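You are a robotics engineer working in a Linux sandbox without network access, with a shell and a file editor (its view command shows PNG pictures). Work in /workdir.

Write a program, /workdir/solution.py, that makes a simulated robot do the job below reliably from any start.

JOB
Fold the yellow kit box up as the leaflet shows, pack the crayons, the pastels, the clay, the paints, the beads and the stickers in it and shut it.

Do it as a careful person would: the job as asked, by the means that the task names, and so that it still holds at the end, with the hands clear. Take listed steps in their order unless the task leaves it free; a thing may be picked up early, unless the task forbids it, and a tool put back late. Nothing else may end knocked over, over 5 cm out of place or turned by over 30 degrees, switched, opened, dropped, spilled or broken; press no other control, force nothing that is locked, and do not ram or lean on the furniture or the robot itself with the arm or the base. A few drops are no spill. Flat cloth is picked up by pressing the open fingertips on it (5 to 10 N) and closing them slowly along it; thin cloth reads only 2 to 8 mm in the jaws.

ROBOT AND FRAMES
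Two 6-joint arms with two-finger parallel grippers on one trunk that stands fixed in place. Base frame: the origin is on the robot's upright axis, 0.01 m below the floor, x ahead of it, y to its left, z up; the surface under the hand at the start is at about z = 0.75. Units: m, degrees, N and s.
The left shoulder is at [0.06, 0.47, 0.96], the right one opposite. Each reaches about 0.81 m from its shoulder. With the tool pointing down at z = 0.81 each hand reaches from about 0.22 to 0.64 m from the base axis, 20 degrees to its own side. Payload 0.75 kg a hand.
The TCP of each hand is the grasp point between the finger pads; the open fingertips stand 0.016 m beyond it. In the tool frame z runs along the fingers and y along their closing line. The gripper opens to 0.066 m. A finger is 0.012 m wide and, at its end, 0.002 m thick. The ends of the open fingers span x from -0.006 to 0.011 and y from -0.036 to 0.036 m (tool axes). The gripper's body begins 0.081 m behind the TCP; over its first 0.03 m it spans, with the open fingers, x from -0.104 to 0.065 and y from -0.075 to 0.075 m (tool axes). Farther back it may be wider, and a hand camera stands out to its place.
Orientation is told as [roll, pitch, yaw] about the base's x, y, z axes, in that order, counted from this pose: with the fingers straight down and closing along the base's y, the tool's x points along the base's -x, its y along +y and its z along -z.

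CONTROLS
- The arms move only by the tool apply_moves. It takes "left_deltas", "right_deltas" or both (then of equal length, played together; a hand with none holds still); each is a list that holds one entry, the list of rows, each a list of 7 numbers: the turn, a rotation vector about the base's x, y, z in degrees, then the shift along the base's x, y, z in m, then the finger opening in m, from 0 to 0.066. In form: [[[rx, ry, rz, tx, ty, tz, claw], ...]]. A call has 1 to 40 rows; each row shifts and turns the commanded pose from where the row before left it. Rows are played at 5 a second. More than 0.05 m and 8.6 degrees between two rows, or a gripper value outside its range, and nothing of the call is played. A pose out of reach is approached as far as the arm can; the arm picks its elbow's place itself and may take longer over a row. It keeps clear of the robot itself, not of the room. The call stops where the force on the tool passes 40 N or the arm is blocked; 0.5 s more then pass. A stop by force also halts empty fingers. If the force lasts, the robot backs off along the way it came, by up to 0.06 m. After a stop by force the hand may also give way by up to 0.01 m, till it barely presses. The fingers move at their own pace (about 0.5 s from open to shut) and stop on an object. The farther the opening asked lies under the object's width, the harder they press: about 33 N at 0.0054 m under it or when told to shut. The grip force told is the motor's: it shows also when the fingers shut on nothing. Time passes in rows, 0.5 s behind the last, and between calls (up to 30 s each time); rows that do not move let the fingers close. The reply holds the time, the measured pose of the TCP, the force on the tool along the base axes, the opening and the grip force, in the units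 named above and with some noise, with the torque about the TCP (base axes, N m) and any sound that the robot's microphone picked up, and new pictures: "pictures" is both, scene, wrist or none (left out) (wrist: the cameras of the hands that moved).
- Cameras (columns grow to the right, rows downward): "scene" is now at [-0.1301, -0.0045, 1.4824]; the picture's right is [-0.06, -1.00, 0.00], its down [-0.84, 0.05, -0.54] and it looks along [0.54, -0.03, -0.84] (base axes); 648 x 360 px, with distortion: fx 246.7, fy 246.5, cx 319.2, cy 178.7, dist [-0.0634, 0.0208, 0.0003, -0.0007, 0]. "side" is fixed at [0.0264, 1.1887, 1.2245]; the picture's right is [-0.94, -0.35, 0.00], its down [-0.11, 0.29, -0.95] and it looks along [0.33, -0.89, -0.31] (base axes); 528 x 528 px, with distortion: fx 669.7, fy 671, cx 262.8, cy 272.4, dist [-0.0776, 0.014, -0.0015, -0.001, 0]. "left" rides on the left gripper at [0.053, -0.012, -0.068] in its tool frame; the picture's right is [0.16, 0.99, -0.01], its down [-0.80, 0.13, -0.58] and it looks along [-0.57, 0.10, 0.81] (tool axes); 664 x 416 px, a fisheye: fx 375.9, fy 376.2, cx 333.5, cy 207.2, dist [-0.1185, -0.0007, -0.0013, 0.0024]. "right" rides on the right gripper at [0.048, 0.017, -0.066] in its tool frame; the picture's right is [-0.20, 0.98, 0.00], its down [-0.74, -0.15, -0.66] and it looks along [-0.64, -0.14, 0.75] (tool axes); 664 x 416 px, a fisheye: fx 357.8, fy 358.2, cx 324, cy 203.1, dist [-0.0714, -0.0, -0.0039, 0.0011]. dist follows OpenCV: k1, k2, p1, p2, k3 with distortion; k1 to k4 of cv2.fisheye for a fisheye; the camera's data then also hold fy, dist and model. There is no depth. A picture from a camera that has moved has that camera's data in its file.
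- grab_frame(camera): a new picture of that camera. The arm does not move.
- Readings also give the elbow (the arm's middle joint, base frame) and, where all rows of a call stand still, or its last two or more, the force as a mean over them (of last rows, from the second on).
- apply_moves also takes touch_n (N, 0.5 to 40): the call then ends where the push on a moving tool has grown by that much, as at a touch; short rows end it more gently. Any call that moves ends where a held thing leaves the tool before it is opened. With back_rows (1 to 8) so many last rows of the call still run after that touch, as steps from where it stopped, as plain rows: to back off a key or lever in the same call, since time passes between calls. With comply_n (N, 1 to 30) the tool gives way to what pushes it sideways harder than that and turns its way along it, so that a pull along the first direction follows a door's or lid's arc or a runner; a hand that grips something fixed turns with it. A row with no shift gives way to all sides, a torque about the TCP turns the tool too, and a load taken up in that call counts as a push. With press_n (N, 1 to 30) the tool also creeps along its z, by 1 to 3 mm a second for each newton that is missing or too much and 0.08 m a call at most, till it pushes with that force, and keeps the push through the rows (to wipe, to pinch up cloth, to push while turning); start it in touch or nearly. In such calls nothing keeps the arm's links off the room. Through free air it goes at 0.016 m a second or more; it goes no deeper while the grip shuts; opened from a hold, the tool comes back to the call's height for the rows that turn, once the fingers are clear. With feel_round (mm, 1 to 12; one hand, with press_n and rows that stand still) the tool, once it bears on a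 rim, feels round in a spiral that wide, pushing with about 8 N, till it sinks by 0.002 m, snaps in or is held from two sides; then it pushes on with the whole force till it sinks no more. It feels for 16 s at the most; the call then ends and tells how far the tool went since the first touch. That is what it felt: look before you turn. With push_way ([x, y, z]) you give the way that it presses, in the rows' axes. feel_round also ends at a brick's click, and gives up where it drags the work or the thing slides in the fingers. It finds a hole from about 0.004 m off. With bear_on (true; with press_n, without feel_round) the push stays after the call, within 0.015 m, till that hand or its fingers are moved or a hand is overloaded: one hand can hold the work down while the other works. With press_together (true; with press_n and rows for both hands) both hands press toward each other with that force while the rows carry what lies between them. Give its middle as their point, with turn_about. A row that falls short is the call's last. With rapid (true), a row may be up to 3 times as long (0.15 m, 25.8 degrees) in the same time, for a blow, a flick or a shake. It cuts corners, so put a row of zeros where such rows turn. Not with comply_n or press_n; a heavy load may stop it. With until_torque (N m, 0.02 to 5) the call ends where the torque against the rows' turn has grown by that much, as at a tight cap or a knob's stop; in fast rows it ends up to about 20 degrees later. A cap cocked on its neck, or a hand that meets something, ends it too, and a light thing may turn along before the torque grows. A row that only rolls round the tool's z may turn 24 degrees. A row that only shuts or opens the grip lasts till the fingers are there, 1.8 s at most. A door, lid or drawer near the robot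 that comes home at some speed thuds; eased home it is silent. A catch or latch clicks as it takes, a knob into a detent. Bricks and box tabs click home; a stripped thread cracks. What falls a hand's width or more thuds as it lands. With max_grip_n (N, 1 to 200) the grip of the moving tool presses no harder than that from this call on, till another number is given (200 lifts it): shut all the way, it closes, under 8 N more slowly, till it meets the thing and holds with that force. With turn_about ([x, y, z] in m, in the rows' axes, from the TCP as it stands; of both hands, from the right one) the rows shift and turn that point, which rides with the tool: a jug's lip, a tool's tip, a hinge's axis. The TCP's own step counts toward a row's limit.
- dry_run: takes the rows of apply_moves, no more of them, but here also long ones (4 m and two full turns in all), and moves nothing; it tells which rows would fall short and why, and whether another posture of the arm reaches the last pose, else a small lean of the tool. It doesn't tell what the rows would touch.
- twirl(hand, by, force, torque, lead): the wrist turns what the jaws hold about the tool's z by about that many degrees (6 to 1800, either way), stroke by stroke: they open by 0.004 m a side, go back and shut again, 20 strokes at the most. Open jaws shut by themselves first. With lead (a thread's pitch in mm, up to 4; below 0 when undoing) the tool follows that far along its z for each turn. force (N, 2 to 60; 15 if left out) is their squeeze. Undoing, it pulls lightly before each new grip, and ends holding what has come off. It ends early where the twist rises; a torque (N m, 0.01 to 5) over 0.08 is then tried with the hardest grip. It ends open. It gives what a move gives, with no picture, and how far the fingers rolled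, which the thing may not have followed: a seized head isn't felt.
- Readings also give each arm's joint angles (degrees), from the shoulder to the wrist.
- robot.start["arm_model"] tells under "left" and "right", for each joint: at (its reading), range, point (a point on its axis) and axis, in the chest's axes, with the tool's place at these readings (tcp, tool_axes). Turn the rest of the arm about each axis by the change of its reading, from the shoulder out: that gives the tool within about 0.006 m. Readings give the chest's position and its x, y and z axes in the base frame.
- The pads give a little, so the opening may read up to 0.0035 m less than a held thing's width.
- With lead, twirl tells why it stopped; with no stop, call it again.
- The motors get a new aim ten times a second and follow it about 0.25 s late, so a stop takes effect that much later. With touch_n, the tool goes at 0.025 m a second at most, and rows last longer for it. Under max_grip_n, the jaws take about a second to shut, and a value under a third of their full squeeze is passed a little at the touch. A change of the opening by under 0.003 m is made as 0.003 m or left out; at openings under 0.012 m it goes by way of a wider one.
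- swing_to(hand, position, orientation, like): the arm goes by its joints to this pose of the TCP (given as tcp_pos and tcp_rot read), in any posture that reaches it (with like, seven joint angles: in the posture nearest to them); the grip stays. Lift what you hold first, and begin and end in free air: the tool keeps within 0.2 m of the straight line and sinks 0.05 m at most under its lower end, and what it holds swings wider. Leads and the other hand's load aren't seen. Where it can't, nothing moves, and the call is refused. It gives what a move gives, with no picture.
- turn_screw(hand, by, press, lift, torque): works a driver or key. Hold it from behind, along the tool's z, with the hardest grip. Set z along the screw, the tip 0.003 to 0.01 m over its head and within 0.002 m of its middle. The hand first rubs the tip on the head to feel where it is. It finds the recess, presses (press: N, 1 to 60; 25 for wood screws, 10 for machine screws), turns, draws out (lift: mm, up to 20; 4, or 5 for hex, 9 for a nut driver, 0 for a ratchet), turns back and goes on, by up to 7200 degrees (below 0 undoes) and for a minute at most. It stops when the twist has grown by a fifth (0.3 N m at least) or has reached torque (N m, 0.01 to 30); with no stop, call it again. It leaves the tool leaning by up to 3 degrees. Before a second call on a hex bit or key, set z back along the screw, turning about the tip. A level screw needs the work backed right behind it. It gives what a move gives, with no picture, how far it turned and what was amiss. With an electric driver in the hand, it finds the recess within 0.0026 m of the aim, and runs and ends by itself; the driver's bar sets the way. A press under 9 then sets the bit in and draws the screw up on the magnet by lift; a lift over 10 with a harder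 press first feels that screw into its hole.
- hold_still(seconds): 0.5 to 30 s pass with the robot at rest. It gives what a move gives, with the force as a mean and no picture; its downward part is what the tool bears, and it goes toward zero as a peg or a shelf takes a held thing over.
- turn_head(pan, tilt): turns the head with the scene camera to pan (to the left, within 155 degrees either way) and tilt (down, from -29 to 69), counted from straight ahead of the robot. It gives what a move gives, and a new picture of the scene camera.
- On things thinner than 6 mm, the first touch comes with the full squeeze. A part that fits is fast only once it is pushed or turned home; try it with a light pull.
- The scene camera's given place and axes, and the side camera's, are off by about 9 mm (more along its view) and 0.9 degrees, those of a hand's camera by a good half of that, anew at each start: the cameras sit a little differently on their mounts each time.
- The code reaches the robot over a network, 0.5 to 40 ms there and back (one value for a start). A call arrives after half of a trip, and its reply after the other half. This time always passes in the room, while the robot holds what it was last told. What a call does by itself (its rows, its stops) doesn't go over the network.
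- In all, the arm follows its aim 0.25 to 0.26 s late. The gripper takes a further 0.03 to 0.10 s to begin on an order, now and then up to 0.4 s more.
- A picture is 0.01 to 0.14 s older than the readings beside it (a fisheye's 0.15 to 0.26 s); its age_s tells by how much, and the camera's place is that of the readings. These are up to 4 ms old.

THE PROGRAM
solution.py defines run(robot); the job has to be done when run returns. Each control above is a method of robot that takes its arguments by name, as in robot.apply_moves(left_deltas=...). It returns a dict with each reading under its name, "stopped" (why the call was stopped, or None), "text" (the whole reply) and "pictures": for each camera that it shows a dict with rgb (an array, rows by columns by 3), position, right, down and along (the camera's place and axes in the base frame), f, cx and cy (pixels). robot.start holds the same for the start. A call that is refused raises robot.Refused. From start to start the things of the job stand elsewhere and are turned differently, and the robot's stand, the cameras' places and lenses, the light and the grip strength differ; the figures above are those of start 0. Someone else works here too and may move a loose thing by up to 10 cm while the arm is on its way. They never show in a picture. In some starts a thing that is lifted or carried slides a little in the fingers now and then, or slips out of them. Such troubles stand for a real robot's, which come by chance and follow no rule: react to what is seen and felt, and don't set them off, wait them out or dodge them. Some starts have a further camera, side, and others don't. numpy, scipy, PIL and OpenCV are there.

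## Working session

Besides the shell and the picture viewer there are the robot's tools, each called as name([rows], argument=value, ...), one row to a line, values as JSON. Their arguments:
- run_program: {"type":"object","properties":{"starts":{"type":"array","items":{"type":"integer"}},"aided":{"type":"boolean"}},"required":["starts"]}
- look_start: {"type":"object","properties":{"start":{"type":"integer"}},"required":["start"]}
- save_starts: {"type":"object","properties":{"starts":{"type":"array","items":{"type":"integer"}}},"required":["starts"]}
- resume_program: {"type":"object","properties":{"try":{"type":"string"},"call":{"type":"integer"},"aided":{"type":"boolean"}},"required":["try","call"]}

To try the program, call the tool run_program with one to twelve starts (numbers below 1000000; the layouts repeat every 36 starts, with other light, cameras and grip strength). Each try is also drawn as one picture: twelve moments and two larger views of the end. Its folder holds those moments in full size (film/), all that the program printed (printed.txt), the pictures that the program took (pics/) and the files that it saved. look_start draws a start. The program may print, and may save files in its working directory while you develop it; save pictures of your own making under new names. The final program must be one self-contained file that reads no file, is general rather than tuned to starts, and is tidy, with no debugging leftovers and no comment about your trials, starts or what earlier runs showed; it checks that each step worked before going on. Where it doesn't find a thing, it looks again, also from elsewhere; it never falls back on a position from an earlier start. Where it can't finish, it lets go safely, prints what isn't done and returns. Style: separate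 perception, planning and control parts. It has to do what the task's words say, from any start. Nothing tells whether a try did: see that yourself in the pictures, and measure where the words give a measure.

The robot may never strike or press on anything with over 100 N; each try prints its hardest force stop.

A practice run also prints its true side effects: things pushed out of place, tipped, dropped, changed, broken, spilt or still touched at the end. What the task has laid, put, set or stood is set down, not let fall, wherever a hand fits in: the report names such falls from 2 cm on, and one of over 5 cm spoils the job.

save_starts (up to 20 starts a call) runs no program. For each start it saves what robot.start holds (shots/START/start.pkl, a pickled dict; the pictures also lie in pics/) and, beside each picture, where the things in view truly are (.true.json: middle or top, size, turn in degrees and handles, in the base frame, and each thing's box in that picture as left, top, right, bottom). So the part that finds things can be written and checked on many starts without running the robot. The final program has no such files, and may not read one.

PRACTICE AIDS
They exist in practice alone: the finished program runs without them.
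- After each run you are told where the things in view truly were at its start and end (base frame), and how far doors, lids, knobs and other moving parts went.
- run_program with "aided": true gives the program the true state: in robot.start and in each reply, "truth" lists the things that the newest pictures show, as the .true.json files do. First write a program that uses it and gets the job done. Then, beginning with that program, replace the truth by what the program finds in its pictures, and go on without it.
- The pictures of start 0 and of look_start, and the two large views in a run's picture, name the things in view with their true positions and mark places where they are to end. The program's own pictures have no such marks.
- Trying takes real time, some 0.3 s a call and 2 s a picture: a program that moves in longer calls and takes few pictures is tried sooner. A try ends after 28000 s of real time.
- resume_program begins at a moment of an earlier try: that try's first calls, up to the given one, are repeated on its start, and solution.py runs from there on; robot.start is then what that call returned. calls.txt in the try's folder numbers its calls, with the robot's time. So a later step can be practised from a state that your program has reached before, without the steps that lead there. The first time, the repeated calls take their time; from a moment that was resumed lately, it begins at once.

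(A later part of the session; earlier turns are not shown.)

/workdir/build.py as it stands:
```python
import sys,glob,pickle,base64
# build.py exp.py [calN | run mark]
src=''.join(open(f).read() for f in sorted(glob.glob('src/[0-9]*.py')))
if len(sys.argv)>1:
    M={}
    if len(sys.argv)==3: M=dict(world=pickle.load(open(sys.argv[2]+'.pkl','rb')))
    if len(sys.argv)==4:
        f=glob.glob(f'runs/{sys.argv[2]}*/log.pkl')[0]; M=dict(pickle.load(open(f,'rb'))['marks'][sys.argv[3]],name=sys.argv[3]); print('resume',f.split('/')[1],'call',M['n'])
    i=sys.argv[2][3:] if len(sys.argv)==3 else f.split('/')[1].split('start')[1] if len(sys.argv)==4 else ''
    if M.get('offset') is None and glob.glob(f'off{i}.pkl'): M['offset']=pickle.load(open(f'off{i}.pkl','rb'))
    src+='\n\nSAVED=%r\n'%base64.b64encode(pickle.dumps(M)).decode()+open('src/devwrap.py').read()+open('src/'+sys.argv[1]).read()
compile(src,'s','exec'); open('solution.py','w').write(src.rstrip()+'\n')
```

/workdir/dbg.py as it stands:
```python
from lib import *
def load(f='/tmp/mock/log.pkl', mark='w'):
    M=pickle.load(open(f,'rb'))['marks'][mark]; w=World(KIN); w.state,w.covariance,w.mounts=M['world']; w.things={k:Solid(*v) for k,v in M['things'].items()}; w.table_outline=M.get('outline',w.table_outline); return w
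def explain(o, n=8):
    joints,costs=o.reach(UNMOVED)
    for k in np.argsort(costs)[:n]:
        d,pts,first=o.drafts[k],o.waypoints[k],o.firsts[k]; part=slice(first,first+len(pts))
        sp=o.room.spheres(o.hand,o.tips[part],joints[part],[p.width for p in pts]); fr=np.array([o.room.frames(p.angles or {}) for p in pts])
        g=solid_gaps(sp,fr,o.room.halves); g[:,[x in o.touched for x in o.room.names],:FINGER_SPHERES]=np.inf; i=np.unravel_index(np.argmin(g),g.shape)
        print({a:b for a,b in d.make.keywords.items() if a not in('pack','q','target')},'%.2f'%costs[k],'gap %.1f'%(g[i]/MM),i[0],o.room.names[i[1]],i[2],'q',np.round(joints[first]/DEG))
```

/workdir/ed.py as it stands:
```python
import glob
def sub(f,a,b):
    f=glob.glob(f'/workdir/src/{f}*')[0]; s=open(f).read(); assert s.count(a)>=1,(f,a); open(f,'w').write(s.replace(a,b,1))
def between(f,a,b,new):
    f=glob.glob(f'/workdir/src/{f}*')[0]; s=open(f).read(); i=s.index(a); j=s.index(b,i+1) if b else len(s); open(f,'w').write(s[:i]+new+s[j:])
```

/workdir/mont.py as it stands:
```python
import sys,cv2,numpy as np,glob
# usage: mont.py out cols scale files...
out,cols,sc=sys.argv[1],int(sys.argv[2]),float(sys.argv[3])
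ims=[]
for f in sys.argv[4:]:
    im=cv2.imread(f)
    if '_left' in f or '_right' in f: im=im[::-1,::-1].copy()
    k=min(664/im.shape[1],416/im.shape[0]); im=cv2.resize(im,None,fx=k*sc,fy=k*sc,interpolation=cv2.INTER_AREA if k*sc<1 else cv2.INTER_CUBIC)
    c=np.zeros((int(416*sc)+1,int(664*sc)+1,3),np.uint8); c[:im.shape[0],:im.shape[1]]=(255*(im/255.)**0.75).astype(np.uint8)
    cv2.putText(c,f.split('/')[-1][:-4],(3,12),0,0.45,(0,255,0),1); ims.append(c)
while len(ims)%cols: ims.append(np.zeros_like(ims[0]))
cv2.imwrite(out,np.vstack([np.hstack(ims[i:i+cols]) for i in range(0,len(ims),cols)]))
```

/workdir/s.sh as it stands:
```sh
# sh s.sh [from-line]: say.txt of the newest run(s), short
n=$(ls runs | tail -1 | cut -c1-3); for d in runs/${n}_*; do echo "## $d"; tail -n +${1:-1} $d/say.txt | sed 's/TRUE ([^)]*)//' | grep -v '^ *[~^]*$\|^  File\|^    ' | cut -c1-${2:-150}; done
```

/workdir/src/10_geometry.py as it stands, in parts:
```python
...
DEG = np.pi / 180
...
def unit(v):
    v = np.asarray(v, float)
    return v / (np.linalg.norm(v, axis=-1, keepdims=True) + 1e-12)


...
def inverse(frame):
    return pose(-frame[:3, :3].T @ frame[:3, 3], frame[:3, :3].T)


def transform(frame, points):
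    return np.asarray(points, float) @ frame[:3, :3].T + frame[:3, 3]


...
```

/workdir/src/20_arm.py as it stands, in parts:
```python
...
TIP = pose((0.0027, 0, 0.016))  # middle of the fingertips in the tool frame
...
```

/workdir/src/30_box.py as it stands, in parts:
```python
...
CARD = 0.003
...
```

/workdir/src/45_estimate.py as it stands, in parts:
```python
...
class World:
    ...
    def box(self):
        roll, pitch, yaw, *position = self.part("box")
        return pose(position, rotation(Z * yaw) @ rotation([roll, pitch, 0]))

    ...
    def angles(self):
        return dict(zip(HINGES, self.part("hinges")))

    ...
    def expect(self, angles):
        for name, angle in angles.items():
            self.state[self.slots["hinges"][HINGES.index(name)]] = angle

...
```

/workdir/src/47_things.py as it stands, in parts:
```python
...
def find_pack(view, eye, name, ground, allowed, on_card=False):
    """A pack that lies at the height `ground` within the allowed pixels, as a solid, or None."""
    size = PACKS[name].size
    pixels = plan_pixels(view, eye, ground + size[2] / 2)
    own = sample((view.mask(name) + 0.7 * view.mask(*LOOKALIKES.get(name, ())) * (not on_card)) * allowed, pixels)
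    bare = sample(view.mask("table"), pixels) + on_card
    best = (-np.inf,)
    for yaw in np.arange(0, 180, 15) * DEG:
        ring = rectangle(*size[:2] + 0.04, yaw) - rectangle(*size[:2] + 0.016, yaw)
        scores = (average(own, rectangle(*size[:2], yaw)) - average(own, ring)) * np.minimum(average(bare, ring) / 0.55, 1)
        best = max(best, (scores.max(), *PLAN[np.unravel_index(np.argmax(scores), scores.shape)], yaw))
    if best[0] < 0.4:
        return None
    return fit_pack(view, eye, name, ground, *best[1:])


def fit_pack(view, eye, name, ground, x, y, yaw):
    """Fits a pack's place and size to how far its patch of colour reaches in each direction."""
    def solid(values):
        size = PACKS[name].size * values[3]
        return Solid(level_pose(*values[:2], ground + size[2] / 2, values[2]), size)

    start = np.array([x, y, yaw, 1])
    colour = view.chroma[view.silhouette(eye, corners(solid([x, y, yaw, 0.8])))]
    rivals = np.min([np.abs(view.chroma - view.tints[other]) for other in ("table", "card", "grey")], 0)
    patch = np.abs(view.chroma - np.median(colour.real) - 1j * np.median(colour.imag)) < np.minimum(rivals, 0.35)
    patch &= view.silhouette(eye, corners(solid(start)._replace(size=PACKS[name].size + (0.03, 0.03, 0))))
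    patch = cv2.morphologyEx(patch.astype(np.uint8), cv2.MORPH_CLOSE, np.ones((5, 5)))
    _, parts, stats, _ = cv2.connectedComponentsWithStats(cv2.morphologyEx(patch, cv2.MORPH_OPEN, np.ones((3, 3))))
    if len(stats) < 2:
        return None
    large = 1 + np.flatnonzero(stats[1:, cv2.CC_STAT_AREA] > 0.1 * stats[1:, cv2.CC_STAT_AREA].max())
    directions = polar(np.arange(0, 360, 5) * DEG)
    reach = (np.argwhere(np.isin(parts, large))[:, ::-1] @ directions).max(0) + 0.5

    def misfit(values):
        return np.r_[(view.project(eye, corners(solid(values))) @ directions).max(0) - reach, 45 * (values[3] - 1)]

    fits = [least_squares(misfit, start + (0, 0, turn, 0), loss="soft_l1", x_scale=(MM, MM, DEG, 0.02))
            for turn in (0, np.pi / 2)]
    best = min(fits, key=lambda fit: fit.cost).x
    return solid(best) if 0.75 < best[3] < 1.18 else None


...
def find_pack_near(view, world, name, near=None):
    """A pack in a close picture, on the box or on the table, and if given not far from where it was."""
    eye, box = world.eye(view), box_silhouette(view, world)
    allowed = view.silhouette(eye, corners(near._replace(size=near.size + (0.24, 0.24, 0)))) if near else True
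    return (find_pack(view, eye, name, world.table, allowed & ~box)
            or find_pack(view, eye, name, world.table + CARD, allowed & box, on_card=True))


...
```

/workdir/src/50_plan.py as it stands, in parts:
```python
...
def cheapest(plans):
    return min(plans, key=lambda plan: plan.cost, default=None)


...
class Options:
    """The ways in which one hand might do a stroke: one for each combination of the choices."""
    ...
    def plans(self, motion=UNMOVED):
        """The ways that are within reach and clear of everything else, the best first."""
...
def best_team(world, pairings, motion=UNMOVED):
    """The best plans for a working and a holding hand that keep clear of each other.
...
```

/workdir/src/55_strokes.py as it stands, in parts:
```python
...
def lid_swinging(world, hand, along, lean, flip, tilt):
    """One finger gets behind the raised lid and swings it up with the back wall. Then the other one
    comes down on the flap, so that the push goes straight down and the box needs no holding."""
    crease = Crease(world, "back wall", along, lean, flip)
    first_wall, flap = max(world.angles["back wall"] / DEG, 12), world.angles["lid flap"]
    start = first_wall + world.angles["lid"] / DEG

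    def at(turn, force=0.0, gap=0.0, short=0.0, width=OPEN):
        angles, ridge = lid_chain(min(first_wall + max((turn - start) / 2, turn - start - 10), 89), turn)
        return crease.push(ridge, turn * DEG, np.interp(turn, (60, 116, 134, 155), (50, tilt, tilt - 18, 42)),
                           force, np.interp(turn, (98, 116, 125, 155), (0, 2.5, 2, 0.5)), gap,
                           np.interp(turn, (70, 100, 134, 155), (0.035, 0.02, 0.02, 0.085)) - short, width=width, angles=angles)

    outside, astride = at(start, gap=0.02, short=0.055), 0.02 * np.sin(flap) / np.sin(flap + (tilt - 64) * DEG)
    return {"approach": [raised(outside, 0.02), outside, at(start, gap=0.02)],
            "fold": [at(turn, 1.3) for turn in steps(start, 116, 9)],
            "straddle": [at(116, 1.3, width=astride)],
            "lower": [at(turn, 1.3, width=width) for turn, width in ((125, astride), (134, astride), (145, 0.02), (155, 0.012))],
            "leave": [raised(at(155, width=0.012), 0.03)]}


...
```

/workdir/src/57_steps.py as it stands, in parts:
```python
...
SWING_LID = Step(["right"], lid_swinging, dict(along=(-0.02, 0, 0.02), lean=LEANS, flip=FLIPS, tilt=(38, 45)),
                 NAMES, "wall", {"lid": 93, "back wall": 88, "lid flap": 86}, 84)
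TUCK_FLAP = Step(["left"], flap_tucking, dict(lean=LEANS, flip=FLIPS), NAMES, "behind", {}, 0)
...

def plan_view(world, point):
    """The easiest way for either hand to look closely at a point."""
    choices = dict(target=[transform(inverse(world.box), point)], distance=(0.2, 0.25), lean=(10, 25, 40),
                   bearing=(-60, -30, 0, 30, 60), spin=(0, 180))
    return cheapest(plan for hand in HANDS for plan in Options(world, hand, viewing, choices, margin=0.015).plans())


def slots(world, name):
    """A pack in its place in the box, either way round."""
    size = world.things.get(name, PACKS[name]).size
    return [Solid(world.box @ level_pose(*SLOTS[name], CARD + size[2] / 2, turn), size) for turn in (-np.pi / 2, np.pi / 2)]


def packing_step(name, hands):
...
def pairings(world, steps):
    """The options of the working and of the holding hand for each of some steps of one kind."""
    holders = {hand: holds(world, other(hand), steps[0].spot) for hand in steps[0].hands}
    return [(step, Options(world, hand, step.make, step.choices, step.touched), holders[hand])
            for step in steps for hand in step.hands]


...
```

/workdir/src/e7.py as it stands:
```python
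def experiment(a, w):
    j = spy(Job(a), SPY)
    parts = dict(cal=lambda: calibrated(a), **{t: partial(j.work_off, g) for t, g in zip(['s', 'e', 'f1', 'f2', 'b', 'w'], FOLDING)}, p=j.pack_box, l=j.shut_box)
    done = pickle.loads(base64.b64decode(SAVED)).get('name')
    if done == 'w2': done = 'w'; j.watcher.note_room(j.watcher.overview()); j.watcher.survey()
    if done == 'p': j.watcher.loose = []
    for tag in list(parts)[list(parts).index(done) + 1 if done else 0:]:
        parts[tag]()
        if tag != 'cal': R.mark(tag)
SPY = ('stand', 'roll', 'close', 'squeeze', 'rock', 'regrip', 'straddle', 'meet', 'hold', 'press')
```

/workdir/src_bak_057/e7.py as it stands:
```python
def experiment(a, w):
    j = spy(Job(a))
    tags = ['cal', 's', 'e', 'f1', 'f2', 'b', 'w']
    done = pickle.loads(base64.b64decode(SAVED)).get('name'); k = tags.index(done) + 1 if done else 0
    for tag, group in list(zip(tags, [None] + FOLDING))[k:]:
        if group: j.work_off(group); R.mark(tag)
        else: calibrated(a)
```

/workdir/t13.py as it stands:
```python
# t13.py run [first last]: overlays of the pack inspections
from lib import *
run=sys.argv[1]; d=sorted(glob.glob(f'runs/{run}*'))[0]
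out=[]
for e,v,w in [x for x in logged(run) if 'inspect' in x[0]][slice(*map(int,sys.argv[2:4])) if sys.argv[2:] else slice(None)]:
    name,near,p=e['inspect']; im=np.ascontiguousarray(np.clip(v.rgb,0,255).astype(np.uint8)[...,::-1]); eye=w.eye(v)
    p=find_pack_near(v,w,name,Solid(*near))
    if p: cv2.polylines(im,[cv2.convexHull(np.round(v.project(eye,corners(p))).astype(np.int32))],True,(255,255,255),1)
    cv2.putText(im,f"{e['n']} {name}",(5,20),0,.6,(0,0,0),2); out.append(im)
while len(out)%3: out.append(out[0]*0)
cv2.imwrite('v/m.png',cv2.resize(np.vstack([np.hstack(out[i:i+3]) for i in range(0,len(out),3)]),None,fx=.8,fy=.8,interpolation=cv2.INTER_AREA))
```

resume_program(try="055_start9", call=260, aided=true)

```text
start 9: the program ran to its end; ended at 859 s after 191 calls; force stops 0; side effects: none; picture: runs/059_start9/film.png
truly, at the start (base frame, m): yellow kit box middle [0.421, 0.06, 0.745], turned -173.0 degrees; crayons middle [0.346, -0.393, 0.752], turned -129.0 degrees; yellow kit box inside top [0.421, 0.058, 0.746], turned -173.0 degrees; pastels middle [0.629, -0.228, 0.753], turned -126.0 degrees; clay middle [0.633, -0.349, 0.754], turned -35.0 degrees; paints middle [0.657, 0.436, 0.753], turned -178.0 degrees; beads middle [0.622, 0.316, 0.754], turned -177.0 degrees; stickers middle [0.562, 0.41, 0.751], turned 159.0 degrees; yellow kit box right front ear middle [0.286, 0.161, 0.745], turned to -0.0 degrees (shut 90.0, open 0.0); yellow kit box front wall middle [0.407, 0.176, 0.745], turned to -0.0 degrees (shut 90.0, open 0.0); yellow kit box wall top middle [0.403, 0.204, 0.745], turned to -0.0 degrees (shut 90.0, open 0.0); yellow kit box right side middle [0.3, 0.045, 0.745], turned to 0.0 degrees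 (shut 90.0, open 0.0); yellow kit box inner wall middle [0.4, 0.232, 0.745], turned to 0.0 degrees (shut 90.0, open 0.0); yellow kit box left front ear middle [0.527, 0.191, 0.745], turned to -0.0 degrees (shut 90.0, open 0.0); yellow kit box right back ear middle [0.315, -0.071, 0.745], turned to 0.0 degrees (shut 90.0, open 0.0); yellow kit box left side middle [0.542, 0.075, 0.745], turned to 0.0 degrees (shut 90.0, open 0.0)
truly, at the end (base frame, m): yellow kit box middle [0.346, 0.023, 0.745], turned -178.0 degrees; crayons middle [0.393, 0.052, 0.755], turned 91.0 degrees; yellow kit box inside top [0.346, 0.022, 0.746], turned -178.0 degrees; pastels middle [0.296, -0.021, 0.756], turned 91.0 degrees; clay middle [0.337, 0.056, 0.757], turned 91.0 degrees; paints middle [0.289, 0.067, 0.756], turned -89.0 degrees; beads middle [0.402, -0.028, 0.757], turned 91.0 degrees; stickers middle [0.349, -0.029, 0.754], turned 92.0 degrees; yellow kit box wall top middle [0.344, 0.112, 0.796], turned to 78.6 degrees (shut 90.0, open 0.0); yellow kit box lid flap middle [0.354, -0.292, 0.817], turned to 55.6 degrees (shut 90.0, open 0.0); yellow kit box lid middle [0.352, -0.201, 0.778], turned to -1.7 degrees (shut 90.0, open 0.0); yellow kit box right lid wing middle [0.261, -0.202, 0.798], turned to 93.1 degrees (shut 90.0, open 0.0); yellow kit box inner wall middle [0.344, 0.108, 0.772], turned to 100.4 degrees (shut 90.0, open 0.0); yellow kit box front wall middle [0.344, 0.115, 0.77], turned to 89.5 degrees (shut 90.0, open 0.0); yellow kit box left front ear middle [0.411, 0.114, 0.771], turned to 89.6 degrees (shut 90.0, open 0.0); yellow kit box left lid wing middle [0.442, -0.197, 0.798], turned to 95.8 degrees (shut 90.0, open 0.0)
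truly, parts that move: yellow kit box right front ear turns from 90 (shut) to 0 (open) degrees: -0 at the start, -0 to 89.8 on the way, 89.6 at the end; yellow kit box front wall turns from 90 (shut) to 0 (open) degrees: -0 at the start, -0 to 90.2 on the way, 89.5 at the end; yellow kit box wall top turns from 90 (shut) to 0 (open) degrees: -0 at the start, -0 to 79.5 on the way, 78.6 at the end; yellow kit box right side turns from 90 (shut) to 0 (open) degrees: 0 at the start, 0 to 89.6 on the way, 88.8 at the end; yellow kit box inner wall turns from 90 (shut) to 0 (open) degrees: 0 at the start, 0 to 101 on the way, 100.4 at the end; yellow kit box left front ear turns from 90 (shut) to 0 (open) degrees: -0 at the start, -0 to 89.8 on the way, 89.6 at the end; yellow kit box right back ear turns from 90 (shut) to 0 (open) degrees: 0 at the start, 0 to 89.4 on the way, 89.4 at the end; yellow kit box left side turns from 90 (shut) to 0 (open) degrees: 0 at the start, 0 to 88.7 on the way, 88.7 at the end
```

```bash
cd /workdir; sh s.sh 1 150
```

```text
## runs/059_start9
[267] agreeing [241, 67]
[267] seen err -0.2 -2.2 0.1
[267] plan dragging l 0.05 ['right side', 0, 0, -1]
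[281] agreeing [162, 51]
[281] seen err 1.3 -2.1 0.0 lf=49/56
[286] pack crayons err [-4.7  0.5  1.2] turn 1 w 50 in box [ 11.8 510.    7.5]
[286] plan handling r 0.45 [24, 0, -1]
[306] pack crayons err [2.9 5.6 1.8] turn 0 w 53 in box [-47.8 -25.4  10.5]
[311] pack pastels err [ 1.8 -0.1  1.2] turn 1 w 44 in box [-281.9  250.     8.5]
[311] plan handling r 1.34 [-12, 0, -1]
[329] pack pastels err [ 1.  -2.5  0.5] turn -0 w 41 in box [50.9 43.6 11.5]
[334] pack clay err [2.6 0.5 0.9] turn 0 w 36 in box [-284.7  371.1    9.5]
[334] plan handling r 0.39 [24, 0, -1]
[355] pack clay err [4.4 5.8 0.3] turn 3 w 34 in box [  9.1 -34.   12.5]
[360] pack paints err [ 0.8 -0.1 -0.4] turn 1 w 29 in box [-316.8 -413.6    8.5]
[360] plan handling l 0.26 [-12, 0, 1]
[380] pack paints err [13.3 60.4  1.7] turn 0 w 36 in box [ 57.  -44.5  11.5]
[385] pack beads err [ 0.4 -1.1  0.4] turn 2 w 34 in box [-280.6 -294.     9.5]
[385] plan handling l 0.23 [-24, 0, 1]
[405] pack beads err [ 0.9 -2.   0.5] turn 1 w 34 in box [-55.   51.7  12.5]
[410] pack stickers err [ 1.6 -0.7  0.8] turn 0 w 37 in box [-221.5 -388.6    6.5]
[410] plan handling l 0.09 [12, 0, -1]
[429] pack stickers err [ 1.5 -2.4  0.6] turn 0 w 36 in box [-2.  52.1  9.5]
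[429] == mark p t 806.0
[434] agreeing [155, 56]
[434] seen err 1.3 -2.3 0.0 lf=48/56
[434] plan lid_lifti r 0.08 ['left lid wing', 0, 35, 1] l 1.57 [0.03, 30, 1]
[451] agreeing [134, 35]
[451] seen err 1.0 -3.0 -0.2 bw=13/nan lf=48/56
[451] Traceback run:2208 experiment:2266 shut_box:2145 work_off:2069 make_room:1928 Failure('there is no room for the hands')
```

```bash
cd /workdir && python3 -c "
from dbg import *
w=load('runs/059_start9/log.pkl','p'); print({k:round(v/DEG) for k,v in w.angles.items()}, list(w.things))
for bw in (0,13):
  w.expect({'back wall':bw*DEG})
  (_,a,b),=pairings(w,[SWING_LID]); explain(a,6); explain(b,4); print(best_team(w,[(_,a,b)]).cost)
(_,a,b),=pairings(w,[TUCK_FLAP]); explain(a,3); explain(b,3); print(best_team(w,[(_,a,b)]).cost)
"; python3 t13.py 059 6 12; python3 mont.py v/a.png 2 1 $(ls runs/059_start9/pics/*.png | tail -6 | grep -v scene) ; sed -n '/^FINGER = /,/^def hand_spheres/p' src/20_arm.py
```

```text
{'front wall': 93, 'wall top': 77, 'inner wall': 100, 'back wall': 0, 'lid': 0, 'lid flap': 49, 'right side': 91, 'right front ear': 89, 'right back ear': 89, 'right lid wing': 94, 'left side': 88, 'left front ear': 89, 'left back ear': 84, 'left lid wing': 99} ['leaflet']
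{'along': -0.02, 'lean': -10, 'flip': -1, 'tilt': 45} 0.10 gap -2.7 2 lid flap 18 q [  1.  25. 119.  56.  66. -45.]
{'along': 0, 'lean': -10, 'flip': -1, 'tilt': 45} 0.22 gap -2.7 2 lid flap 18 q [  1.  23. 124.  57.  65. -47.]
{'along': 0.02, 'lean': -20, 'flip': -1, 'tilt': 45} 0.22 gap -11.9 2 lid flap 30 q [  2.  25. 120.  51.  72. -43.]
{'along': 0, 'lean': -10, 'flip': -1, 'tilt': 38} 0.25 gap -2.7 2 lid flap 18 q [  1.  23. 124.  57.  65. -47.]
{'along': -0.02, 'lean': 0, 'flip': -1, 'tilt': 38} 0.32 gap 0.8 2 lid flap 23 q [  0.  20. 128.  66.  58. -53.]
{'along': -0.02, 'lean': 0, 'flip': -1, 'tilt': 45} 0.32 gap 0.8 2 lid flap 23 q [  0.  20. 128.  66.  58. -53.]
{'along': 0.03, 'lean': 30, 'flip': 1} 1.36 gap 16.6 1 base plate 31 q [ -65.   15.  122.   51.   24. -118.]
{'along': 0.03, 'lean': 30, 'flip': -1} 1.38 gap -20.5 1 base plate 30 q [-65.  15. 122.  52.  24.  60.]
{'along': 0.04, 'lean': 30, 'flip': 1} 1.39 gap 6.6 1 base plate 31 q [ -66.   14.  123.   51.   24. -120.]
{'along': 0.04, 'lean': 30, 'flip': -1} 1.41 gap -20.5 1 base plate 30 q [-67.  14. 123.  52.  25.  58.]
inf
{'along': -0.02, 'lean': -10, 'flip': -1, 'tilt': 45} 0.10 gap -2.4 2 lid flap 18 q [  1.  24. 119.  56.  67. -44.]
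{'along': 0, 'lean': -10, 'flip': -1, 'tilt': 45} 0.22 gap -2.4 2 lid flap 18 q [  1.  22. 124.  57.  65. -46.]
{'along': 0.02, 'lean': -20, 'flip': -1, 'tilt': 45} 0.22 gap -11.8 2 lid flap 30 q [  2.  25. 120.  51.  73. -43.]
{'along': 0, 'lean': -10, 'flip': -1, 'tilt': 38} 0.25 gap -2.4 2 lid flap 18 q [  1.  22. 124.  57.  65. -46.]
{'along': -0.02, 'lean': 0, 'flip': -1, 'tilt': 38} 0.32 gap 1.1 2 lid flap 23 q [  1.  20. 128.  66.  58. -52.]
{'along': -0.02, 'lean': 0, 'flip': -1, 'tilt': 45} 0.32 gap 1.1 2 lid flap 23 q [  1.  20. 128.  66.  58. -52.]
{'along': 0.03, 'lean': 30, 'flip': 1} 1.36 gap 16.6 1 base plate 31 q [ -65.   15.  122.   51.   24. -118.]
{'along': 0.03, 'lean': 30, 'flip': -1} 1.38 gap -20.5 1 base plate 30 q [-65.  15. 122.  52.  24.  60.]
{'along': 0.04, 'lean': 30, 'flip': 1} 1.39 gap 6.6 1 base plate 31 q [ -66.   14.  123.   51.   24. -120.]
{'along': 0.04, 'lean': 30, 'flip': -1} 1.41 gap -20.5 1 base plate 30 q [-67.  14. 123.  52.  25.  58.]
4.815936554854487
{'lean': -10, 'flip': -1} 0.03 gap 55.1 3 lid flap 18 q [-46.  25.  84. -19.  68. -42.]
{'lean': 0, 'flip': -1} 0.04 gap 54.6 3 lid flap 31 q [-49.  20.  91. -12.  58. -49.]
{'lean': -20, 'flip': -1} 0.13 gap 46.9 3 lid 30 q [-43.  30.  77. -25.  79. -39.]
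{'lean': 30, 'spin': 1} 0.30 gap 58.8 2 lid 19 q [ 42.  24. 111.  45.  34. -87.]
{'lean': 30, 'spin': -1} 0.30 gap 58.7 2 lid 31 q [ 41.  24. 111.  46.  33.  92.]
{'lean': 40, 'spin': 1} 0.55 gap 61.7 2 lid 16 q [  38.   24.  116.   70.   34. -113.]
0.46771506422335885
FINGER = MM * np.array([(2.4, 2, 12, 5), (1.6, 4.5, 2, 8), (6, 8, -12, 8), (-5, 8, -12, 8), (9, 12, -27, 10),
                        (-11, 12, -27, 10), (12, 16, -44, 13), (-15, 16, -44, 13)])
FINGER_SPHERES = 2 * len(FINGER)
BODY = MM * np.array([(x, y, -80, 19) for x in (-11, 13) for y in (-60, -30, 0, 30, 60)]
                     + [(-5, 0, -112, 36), (-5, 0, -152, 36), (0, 0, -200, 45), (-50, 0, -120, 20), (-82, 0, -108, 29)])
FINGER_EDGES = np.concatenate([finger_section(height, 0) - TIP[:3, 3] for height in np.arange(0, 0.06, MM)])


def hand_spheres(widths, mount):
```

View /workdir/v/m.png

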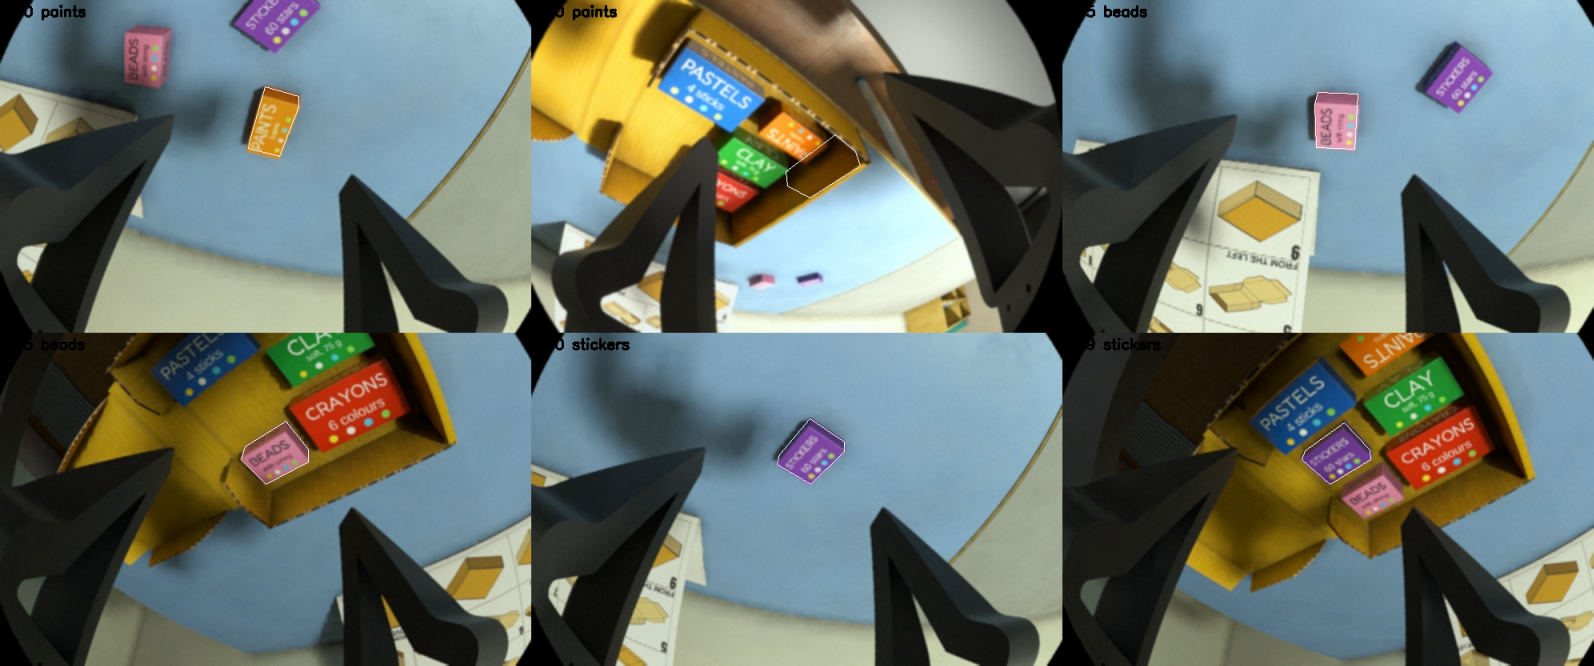

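```bash
cd /workdir && python3 - <<'EOF'
from ed import *
sub('55','np.interp(turn, (70, 100, 134, 155), (0.035, 0.02, 0.02, 0.085)) - short','np.interp(turn, (30, 70, 100, 134, 155), (0.023, 0.033, 0.02, 0.02, 0.085)) - short')
sub('55','short=0.055','short=0.043')
between('57','def plan_view','def slots','''def plan_view(world, point):
    """An easy way for either hand to look steeply down at a point."""
    def slant(plan):
        eye = plan.stroke["approach"][0].tip @ inverse(TIP) @ world.mounts[plan.hand]
        return 1 - unit(eye[:3, 3] - point)[2]

    choices = dict(target=[transform(inverse(world.box), point)], distance=(0.2, 0.25), lean=(10, 25, 40),
                   bearing=(-60, -30, 0, 30, 60), spin=(0, 180))
    return cheapest(plan._replace(cost=plan.cost + 10 * slant(plan))
                    for hand in HANDS for plan in Options(world, hand, viewing, choices, margin=0.015).plans())


''')
sub('47','''    return (find_pack(view, eye, name, world.table, allowed & ~box)
            or find_pack(view, eye, name, world.table + CARD, allowed & box, on_card=True))''','''    shade = name == "paints" and box.any() and view.brightness < 0.7 * np.median(view.brightness[box])  # shaded card looks orange
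    return (find_pack(view, eye, name, world.table, allowed & ~box)
            or find_pack(view, eye, name, world.table + CARD, allowed & box & np.logical_not(shade), on_card=True))''')
sub('47','fit_pack(view, eye, name, ground, *best[1:])','fit_pack(view, eye, name, ground, allowed, *best[1:])')
sub('47','def fit_pack(view, eye, name, ground, x, y, yaw)','def fit_pack(view, eye, name, ground, allowed, x, y, yaw)')
sub('47','    patch &= view.silhouette','    patch &= allowed & view.silhouette')
EOF
python3 t13.py 059 6 9; python3 build.py e7.py 059_start9 p && python3 mock.py 9; cat /tmp/mock/say.txt | grep plan
```

```text
resume 059_start9 call 429
ok time 111 calls 49 pics 13
[434] plan lid_lifti r 0.08 ['left lid wing', 0, 35, 1] l 1.49 [0.03, 30, 1]
[453] plan lid_swing r 0.68 [-0.02, -10, -1, 45] l 1.49 [0.03, 30, 1]
```

resume_program(try="059_start9", call=429, aided=true)

```text
start 9: the program ran to its end; ended at 1291 s after 237 calls; force stops 12, the hardest at 54 N; side effects: none; picture: runs/060_start9/film.png
truly, at the start (base frame, m): yellow kit box middle [0.421, 0.06, 0.745], turned -173.0 degrees; crayons middle [0.346, -0.393, 0.752], turned -129.0 degrees; yellow kit box inside top [0.421, 0.058, 0.746], turned -173.0 degrees; pastels middle [0.629, -0.228, 0.753], turned -126.0 degrees; clay middle [0.633, -0.349, 0.754], turned -35.0 degrees; paints middle [0.657, 0.436, 0.753], turned -178.0 degrees; beads middle [0.622, 0.316, 0.754], turned -177.0 degrees; stickers middle [0.562, 0.41, 0.751], turned 159.0 degrees; yellow kit box right front ear middle [0.286, 0.161, 0.745], turned to -0.0 degrees (shut 90.0, open 0.0); yellow kit box front wall middle [0.407, 0.176, 0.745], turned to -0.0 degrees (shut 90.0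, open 0.0); yellow kit box wall top middle [0.403, 0.204, 0.745], turned to -0.0 degrees (shut 90.0, open 0.0); yellow kit box right side middle [0.3, 0.045, 0.745], turned to 0.0 degrees (shut 90.0, open 0.0); yellow kit box inner wall middle [0.4, 0.232, 0.745], turned to 0.0 degrees (shut 90.0, open 0.0); yellow kit box left front ear middle [0.527, 0.191, 0.745], turned to -0.0 degrees (shut 90.0, open 0.0); yellow kit box right back ear middle [0.315, -0.071, 0.745], turned to 0.0 degrees (shut 90.0, open 0.0); yellow kit box left side middle [0.542, 0.075, 0.745], turned to 0.0 degrees (shut 90.0, open 0.0)
truly, at the end (base frame, m): yellow kit box middle [0.433, 0.071, 0.745], turned -176.0 degrees; crayons middle [0.474, 0.1, 0.755], turned 91.0 degrees; yellow kit box inside top [0.433, 0.069, 0.746], turned -176.0 degrees; pastels middle [0.379, 0.022, 0.756], turned 93.0 degrees; clay middle [0.417, 0.106, 0.757], turned 91.0 degrees; paints middle [0.368, 0.114, 0.756], turned -85.0 degrees; beads middle [0.484, 0.018, 0.757], turned 92.0 degrees; yellow kit box wall top middle [0.428, 0.159, 0.795], turned to 92.0 degrees (shut 90.0, open 0.0); yellow kit box front wall middle [0.428, 0.163, 0.77], turned to 89.4 degrees (shut 90.0, open 0.0); yellow kit box inner wall middle [0.428, 0.156, 0.77], turned to 87.1 degrees (shut 90.0, open 0.0); yellow kit box lid flap middle [0.428, 0.151, 0.768], turned to 85.2 degrees (shut 90.0, open 0.0); yellow kit box left front ear middle [0.495, 0.163, 0.77], turned to 89.6 degrees (shut 90.0, open 0.0); yellow kit box lid middle [0.434, 0.064, 0.792], turned to 94.5 degrees (shut 90.0, open 0.0); yellow kit box left lid wing middle [0.524, 0.072, 0.772], turned to 93.5 degrees (shut 90.0, open 0.0); yellow kit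 box left side middle [0.53, 0.077, 0.77], turned to 89.7 degrees (shut 90.0, open 0.0); yellow kit box right lid wing middle [0.342, 0.061, 0.772], turned to 91.9 degrees (shut 90.0, open 0.0)
truly, parts that move: yellow kit box right front ear turns from 90 (shut) to 0 (open) degrees: -0 at the start, -0 to 90 on the way, 89.6 at the end; yellow kit box front wall turns from 90 (shut) to 0 (open) degrees: -0 at the start, -0 to 90.5 on the way, 89.4 at the end; yellow kit box wall top turns from 90 (shut) to 0 (open) degrees: -0 at the start, -0 to 93.9 on the way, 92 at the end; yellow kit box right side turns from 90 (shut) to 0 (open) degrees: 0 at the start, 0 to 89.7 on the way, 89.7 at the end; yellow kit box inner wall turns from 90 (shut) to 0 (open) degrees: 0 at the start, 0 to 101.7 on the way, 87.1 at the end; yellow kit box left front ear turns from 90 (shut) to 0 (open) degrees: -0 at the start, -0 to 90 on the way, 89.6 at the end; yellow kit box right back ear turns from 90 (shut) to 0 (open) degrees: 0 at the start, 0 to 93.9 on the way, 89.4 at the end; yellow kit box left side turns from 90 (shut) to 0 (open) degrees: 0 at the start, 0 to 89.7 on the way, 89.7 at the end
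```

```bash
cd /workdir; sh s.sh 1 150
```

```text
## runs/060_start9
[434] agreeing [160, 67]
[434] seen err 1.3 -2.0 0.1 lf=48/56
[434] plan lid_lifti r 0.08 ['left lid wing', 0, 35, 1] l 1.56 [0.03, 30, 1]
[452] agreeing [137, 38]
[452] seen err 1.5 -2.7 -0.1 bw=13/nan lf=47/56
[452] plan lid_swing r 0.72 [-0.02, 0, -1, 45] l 1.59 [0.03, 30, 1]
[458] straddle r at [-21.7  15.1 200.9] miss [-1.7  0.1 -1.2] push [-1.5 -2.7 -3.4] F [2 0 5] w 31
[459] straddle TRUE fw=90.2 iw=101.7 l=24.7 lf=55.6 llw=95.7 rlw=93.1 rs=88.8 wt=78.7
[464] agreeing [150]
[464] seen err 2.3 0.1 0.3 l=64/65 lf=48/56 lbe=83/90
[467] meet l at [ -0.9 -68.6 103.3] miss [-0.9  3.  -1.1] push [-0.4 -0.   0.1] F [-8  8  0] w 48
[468] meet TRUE bw=90.2 iw=101.0 l=68.4 lbe=89.7 lf=61.8 llw=93.6 ls=88.7 rbe=89.7 rlw=92.4 wt=77.9
[472] meet r at [-2.8 97.6 32. ] miss [-2.8  1.1  2. ] push [-2.6 -4.3 -3.1] F [5 6 4] w 66
[473] meet TRUE bw=90.1 iw=101.0 l=68.6 lbe=89.6 lf=61.8 llw=93.6 ls=88.7 rbe=89.6 rlw=92.4 wt=77.9
[474] ! stopped in row 18 (left hand): the held thing left the tool; the comma
[475] hold l at [  2.7 -65.1  69.2] miss [ 2.7  3.5 -1. ] push [0.8 1.3 0.3] F [-9  4 -4] w 28
[476] hold TRUE bw=89.0 fw=89.6 iw=101.0 l=80.8 lbe=89.5 lf=118.0 rbe=89.5 rfe=89.6 wt=77.9
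[478] !  45 N stopped in row 7 (left hand): FORCE at 45 N (the readings are fr
[478] FAILED stopped in row 7 (left hand): the force on the tool passed its limit at 45 N (th
[479] !  45 N
[480] !  45 N
[481] !  45 N
[482] !  45 N
[483] !  45 N
[485] agreeing [167, 31]
[485] seen err 1.9 3.0 -0.3 wt=74/89 iw=100/90 bw=88/86 l=91/81 lf=86/91 lbe=82/89
[485] plan dragging r 0.05 ['right side', 0.05, 0, 1]
[486] !  45 N
[487] !  45 N
[488] !  45 N
[489] !  54 N stopped in row 2 (right hand): FORCE at 54 N (the readings are f
[489] FAILED stopped in row 2 (right hand): the force on the tool passed its limit at 54 N (t
[490] !  54 N
[491] !  54 N
[492] !  54 N
[493] !  54 N
[494] !  54 N
[496] agreeing [142, 24]
[496] seen err 0.5 3.4 -0.0 wt=72/89 iw=100/90
[496] plan dragging r 0.05 ['right side', 0.05, 0, 1]
[497] !  54 N
[498] !  54 N
[499] !  54 N stopped in row 2 (right hand): FORCE at 50 N (the readings are f
[499] FAILED stopped in row 2 (right hand): the force on the tool passed its limit at 50 N (t
[500] !  54 N
[501] !  54 N
[502] !  54 N
[503] !  54 N
[504] !  54 N
[506] agreeing [146, 22]
[506] seen err -0.6 3.8 -0.2 wt=69/89 iw=100/90
[506] plan dragging r 0.05 ['right side', 0.05, 0, 1]
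[507] !  54 N
[508] !  54 N
[509] !  54 N stopped in row 2 (right hand): FORCE at 49 N (the readings are f
[509] FAILED stopped in row 2 (right hand): the force on the tool passed its limit at 49 N (t
[510] !  54 N
[511] !  54 N
[512] !  54 N
[513] !  54 N
[514] !  54 N
[516] agreeing [183, 47]
[516] seen err -3.2 3.0 -0.1 wt=68/89 iw=100/90 l=87/94
[516] plan lid_swing r 0.30 [-0.02, 0, -1, 45] l 2.65 [0.04, 38, 1]
[517] !  54 N
[518] !  54 N
[519] !  54 N
[520] !  54 N
[521] !  54 N
[522] !  54 N
[523] !  54 N
[524] !  54 N
[525] !  54 N
[525] straddle r at [-17.8  44.1 180.7] miss [  2.2   2.7 -11.9] push [0.8 1.  2.7] F [1 0 1] w 22
[526] straddle TRUE l=94.6 lf=83.7 llw=93.6 rlw=92.4
[527] !  54 N
[528] !  54 N
[530] !  54 N
[531] agreeing [120]
[531] seen err 1.7 -1.1 -0.3 wt=68/89 iw=100/91 l=75/95 lbe=83/90
[532] !  54 N
[533] !  54 N
[534] !  54 N
[534] meet l at [  0.5 -71.4 101.9] miss [ 0.5  0.2 -2.5] push [-0.8  0.8  0.3] F [-2  2  4] w 48
[535] meet TRUE bw=87.6 l=94.6 lbe=89.5 lf=84.0 llw=93.6
[536] !  54 N
[537] !  54 N
[538] !  54 N
[539] !  54 N
[539] meet r at [-0.9 98.7 27.2] miss [-0.9  2.2 -2.8] push [0.4 0.1 2.6] F [7 7 3] w 66
[540] meet TRUE bw=87.6 l=94.6 lbe=89.5 lf=84.0 llw=93.6 rbe=89.5
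[541] !  54 N
[541] hold l at [  9.9 -61.   69.1] miss [ 9.9  7.6 -1.2] push [-0.4  0.9  0.4] F [ 5 -5  3] w 29
[542] hold TRUE bw=87.6 l=94.5 lbe=89.4 lf=84.0 rbe=89.5 rlw=92.3
[543] !  54 N
[544] !  54 N stopped in row 7 (left hand): FORCE at 41 N (the readings are fr
[544] FAILED stopped in row 7 (left hand): the force on the tool passed its limit at 41 N (th
[545] !  54 N
[546] !  54 N
[547] !  54 N
[548] !  54 N
[549] !  54 N
[551] agreeing [233, 52]
[551] seen err -3.3 2.5 -0.1 wt=66/94 iw=100/87 bw=89/88 l=90/95 lf=86/84 lbe=79/89
[551] plan dragging l 0.07 ['right side', -0.05, 0, -1]
[552] !  54 N
[553] !  54 N
[554] !  54 N stopped in row 2 (left hand): FORCE at 51 N (the readings are fr
[554] FAILED stopped in row 2 (left hand): the force on the tool passed its limit at 51 N (th
[555] !  54 N
[556] !  54 N
[557] !  54 N
[558] !  54 N
[559] !  54 N
[561] agreeing [254, 45]
[561] seen err -1.1 1.8 0.3 wt=64/94 iw=100/87 l=87/95 lbe=79/89
[561] plan dragging l 0.05 ['right side', -0.05, 0, -1]
[562] !  54 N
[563] !  54 N
[564] !  54 N stopped in row 2 (left hand): FORCE at 40 N (the readings are fr
[564] FAILED stopped in row 2 (left hand): the force on the tool passed its limit at 40 N (th
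[565] !  54 N
[566] !  54 N
[567] !  54 N
[568] !  54 N
[569] !  54 N
[571] agreeing [226, 44]
[571] seen err -1.2 0.8 0.1 wt=62/93 iw=100/87 l=87/95
[571] plan dragging l 0.05 ['right side', -0.05, 0, -1]
[572] !  54 N
[573] !  54 N
[574] !  54 N stopped in row 2 (left hand): FORCE at 52 N (the readings are fr
[574] FAILED stopped in row 2 (left hand): the force on the tool passed its limit at 52 N (th
[575] !  54 N
[576] !  54 N
[577] !  54 N
[578] !  54 N
[579] !  54 N
[581] agreeing [219, 46]
[581] seen err -1.2 1.8 0.2 wt=61/93 iw=100/87 l=86/94
[581] plan lid_swing r 0.83 [-0.02, 10, -1, 45] l 3.16 [0.05, 38, 1]
[582] !  54 N
[583] !  54 N
[584] !  54 N
[585] !  54 N
[586] !  54 N
[587] !  54 N
[588] !  54 N
[589] !  54 N stopped in row 2 (left hand): FORCE at 46 N (the readings are fr
[589] FAILED stopped in row 2 (left hand): the force on the tool passed its limit at 46 N (th
[590] !  54 N
[591] !  54 N
[592] !  54 N
[593] !  54 N
[594] !  54 N
[596] agreeing [234, 41]
[596] seen err -1.2 1.0 0.2 wt=59/92 iw=100/87 bw=92/88 l=86/95 lf=86/84 llw=87/94
[596] plan dragging l 0.08 ['right side', -0.05, 0, -1]
[597] !  54 N
[598] !  54 N
[599] !  54 N
[600] !  54 N stopped in row 2 (left hand): FORCE at 40 N (the readings are fr
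[600] FAILED stopped in row 2 (left hand): the force on the tool passed its limit at 40 N (th
[601] !  54 N
[602] !  54 N
[603] !  54 N
[604] !  54 N
[605] !  54 N
[607] agreeing [221, 42]
[607] seen err -1.2 1.8 0.1 wt=57/92 iw=100/87 l=86/95 llw=86/94
[607] plan dragging l 0.05 ['right side', -0.05, 0, -1]
[608] !  54 N
[609] !  54 N
[610] !  54 N stopped in row 2 (left hand): FORCE at 46 N (the readings are fr
[610] FAILED stopped in row 2 (left hand): the force on the tool passed its limit at 46 N (th
[611] !  54 N
[612] !  54 N
[613] !  54 N
[614] !  54 N
[615] !  54 N
[617] agreeing [206, 48]
[617] seen err -1.5 2.2 0.2 wt=56/92 iw=100/88 l=85/94 lfe=83/90 llw=81/94
[617] plan dragging l 0.05 ['right side', -0.05, 0, -1]
[618] !  54 N
[619] !  54 N
[620] !  54 N
[621] !  54 N stopped in row 2 (left hand): FORCE at 40 N (the readings are fr
[621] FAILED stopped in row 2 (left hand): the force on the tool passed its limit at 40 N (th
[622] !  54 N
[623] !  54 N
[624] !  54 N
[625] !  54 N
[626] !  54 N
[628] agreeing [192, 51]
[628] seen err -2.0 2.6 0.2 wt=55/92 iw=100/88 l=85/94 lfe=82/90 llw=78/94
[628] plan lid_swing r 0.94 [-0.02, 10, -1, 45] l 2.26 [0.05, 38, 1]
[629] !  54 N
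[630] !  54 N
[631] !  54 N
[632] !  54 N
[633] !  54 N
[634] !  54 N
[635] !  54 N
[636] !  54 N
[637] !  54 N
[638] !  54 N
[638] straddle r at [-17.5  41.9 181.3] miss [  2.5   1.1 -12.2] push [0.6 0.7 2.8] F [2 0 1] w 21
[639] straddle TRUE bw=87.6 l=94.2 lf=84.1 llw=93.5 rlw=91.9
[640] !  54 N
[641] !  54 N
[643] !  54 N
[644] agreeing [58]
[644] seen err 13.4 -3.1 0.0 wt=55/91 iw=100/89 l=72/95 lbe=82/89 llw=80/94
[645] !  54 N
[646] !  54 N
[647] !  54 N
[647] meet l at [  1.7 -70.6 101. ] miss [ 1.7  1.  -2.7] push [ 0.3 -0.9  1.5] F [-9  9 -2] w 48
[648] meet TRUE bw=87.6 l=94.6 lf=84.3 llw=93.5
[649] !  54 N
[650] !  54 N
[651] !  54 N
[652] !  54 N
[652] meet r at [-0.5 98.1 26.4] miss [-0.5  1.6 -3.6] push [0.5 0.4 3.8] F [8 6 3] w 66
[653] meet TRUE bw=87.6 l=94.6 lbe=89.4 lf=84.3 rbe=89.5
[654] !  54 N
[654] hold l at [ 12.9 -59.4  67.1] miss [12.9  9.3 -2.5] push [-0.4  0.8  0.6] F [ 5 -6  3] w 29
[655] hold TRUE bw=87.6 l=94.5 lbe=89.4 lf=84.3 rbe=89.4
[656] !  54 N
[657] !  54 N
[657] press l at [ -0.6 -81.   58.5] miss [-0.6  9.8 17.9] push [ -3.6   3.1 -22.1] F [ 1  0 34] w 64
[658] press TRUE bw=87.6 l=94.7 lbe=89.4 lf=83.5 rbe=89.4
[659] !  54 N
[660] !  54 N
[661] !  54 N
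[662] !  54 N
[663] !  54 N
[664] !  54 N
[666] agreeing [195, 53]
[666] seen err -1.7 3.5 0.2 wt=54/92 iw=100/87 bw=93/88 l=84/94 lf=86/85 llw=76/94
[666] == mark l t 1291.4
```

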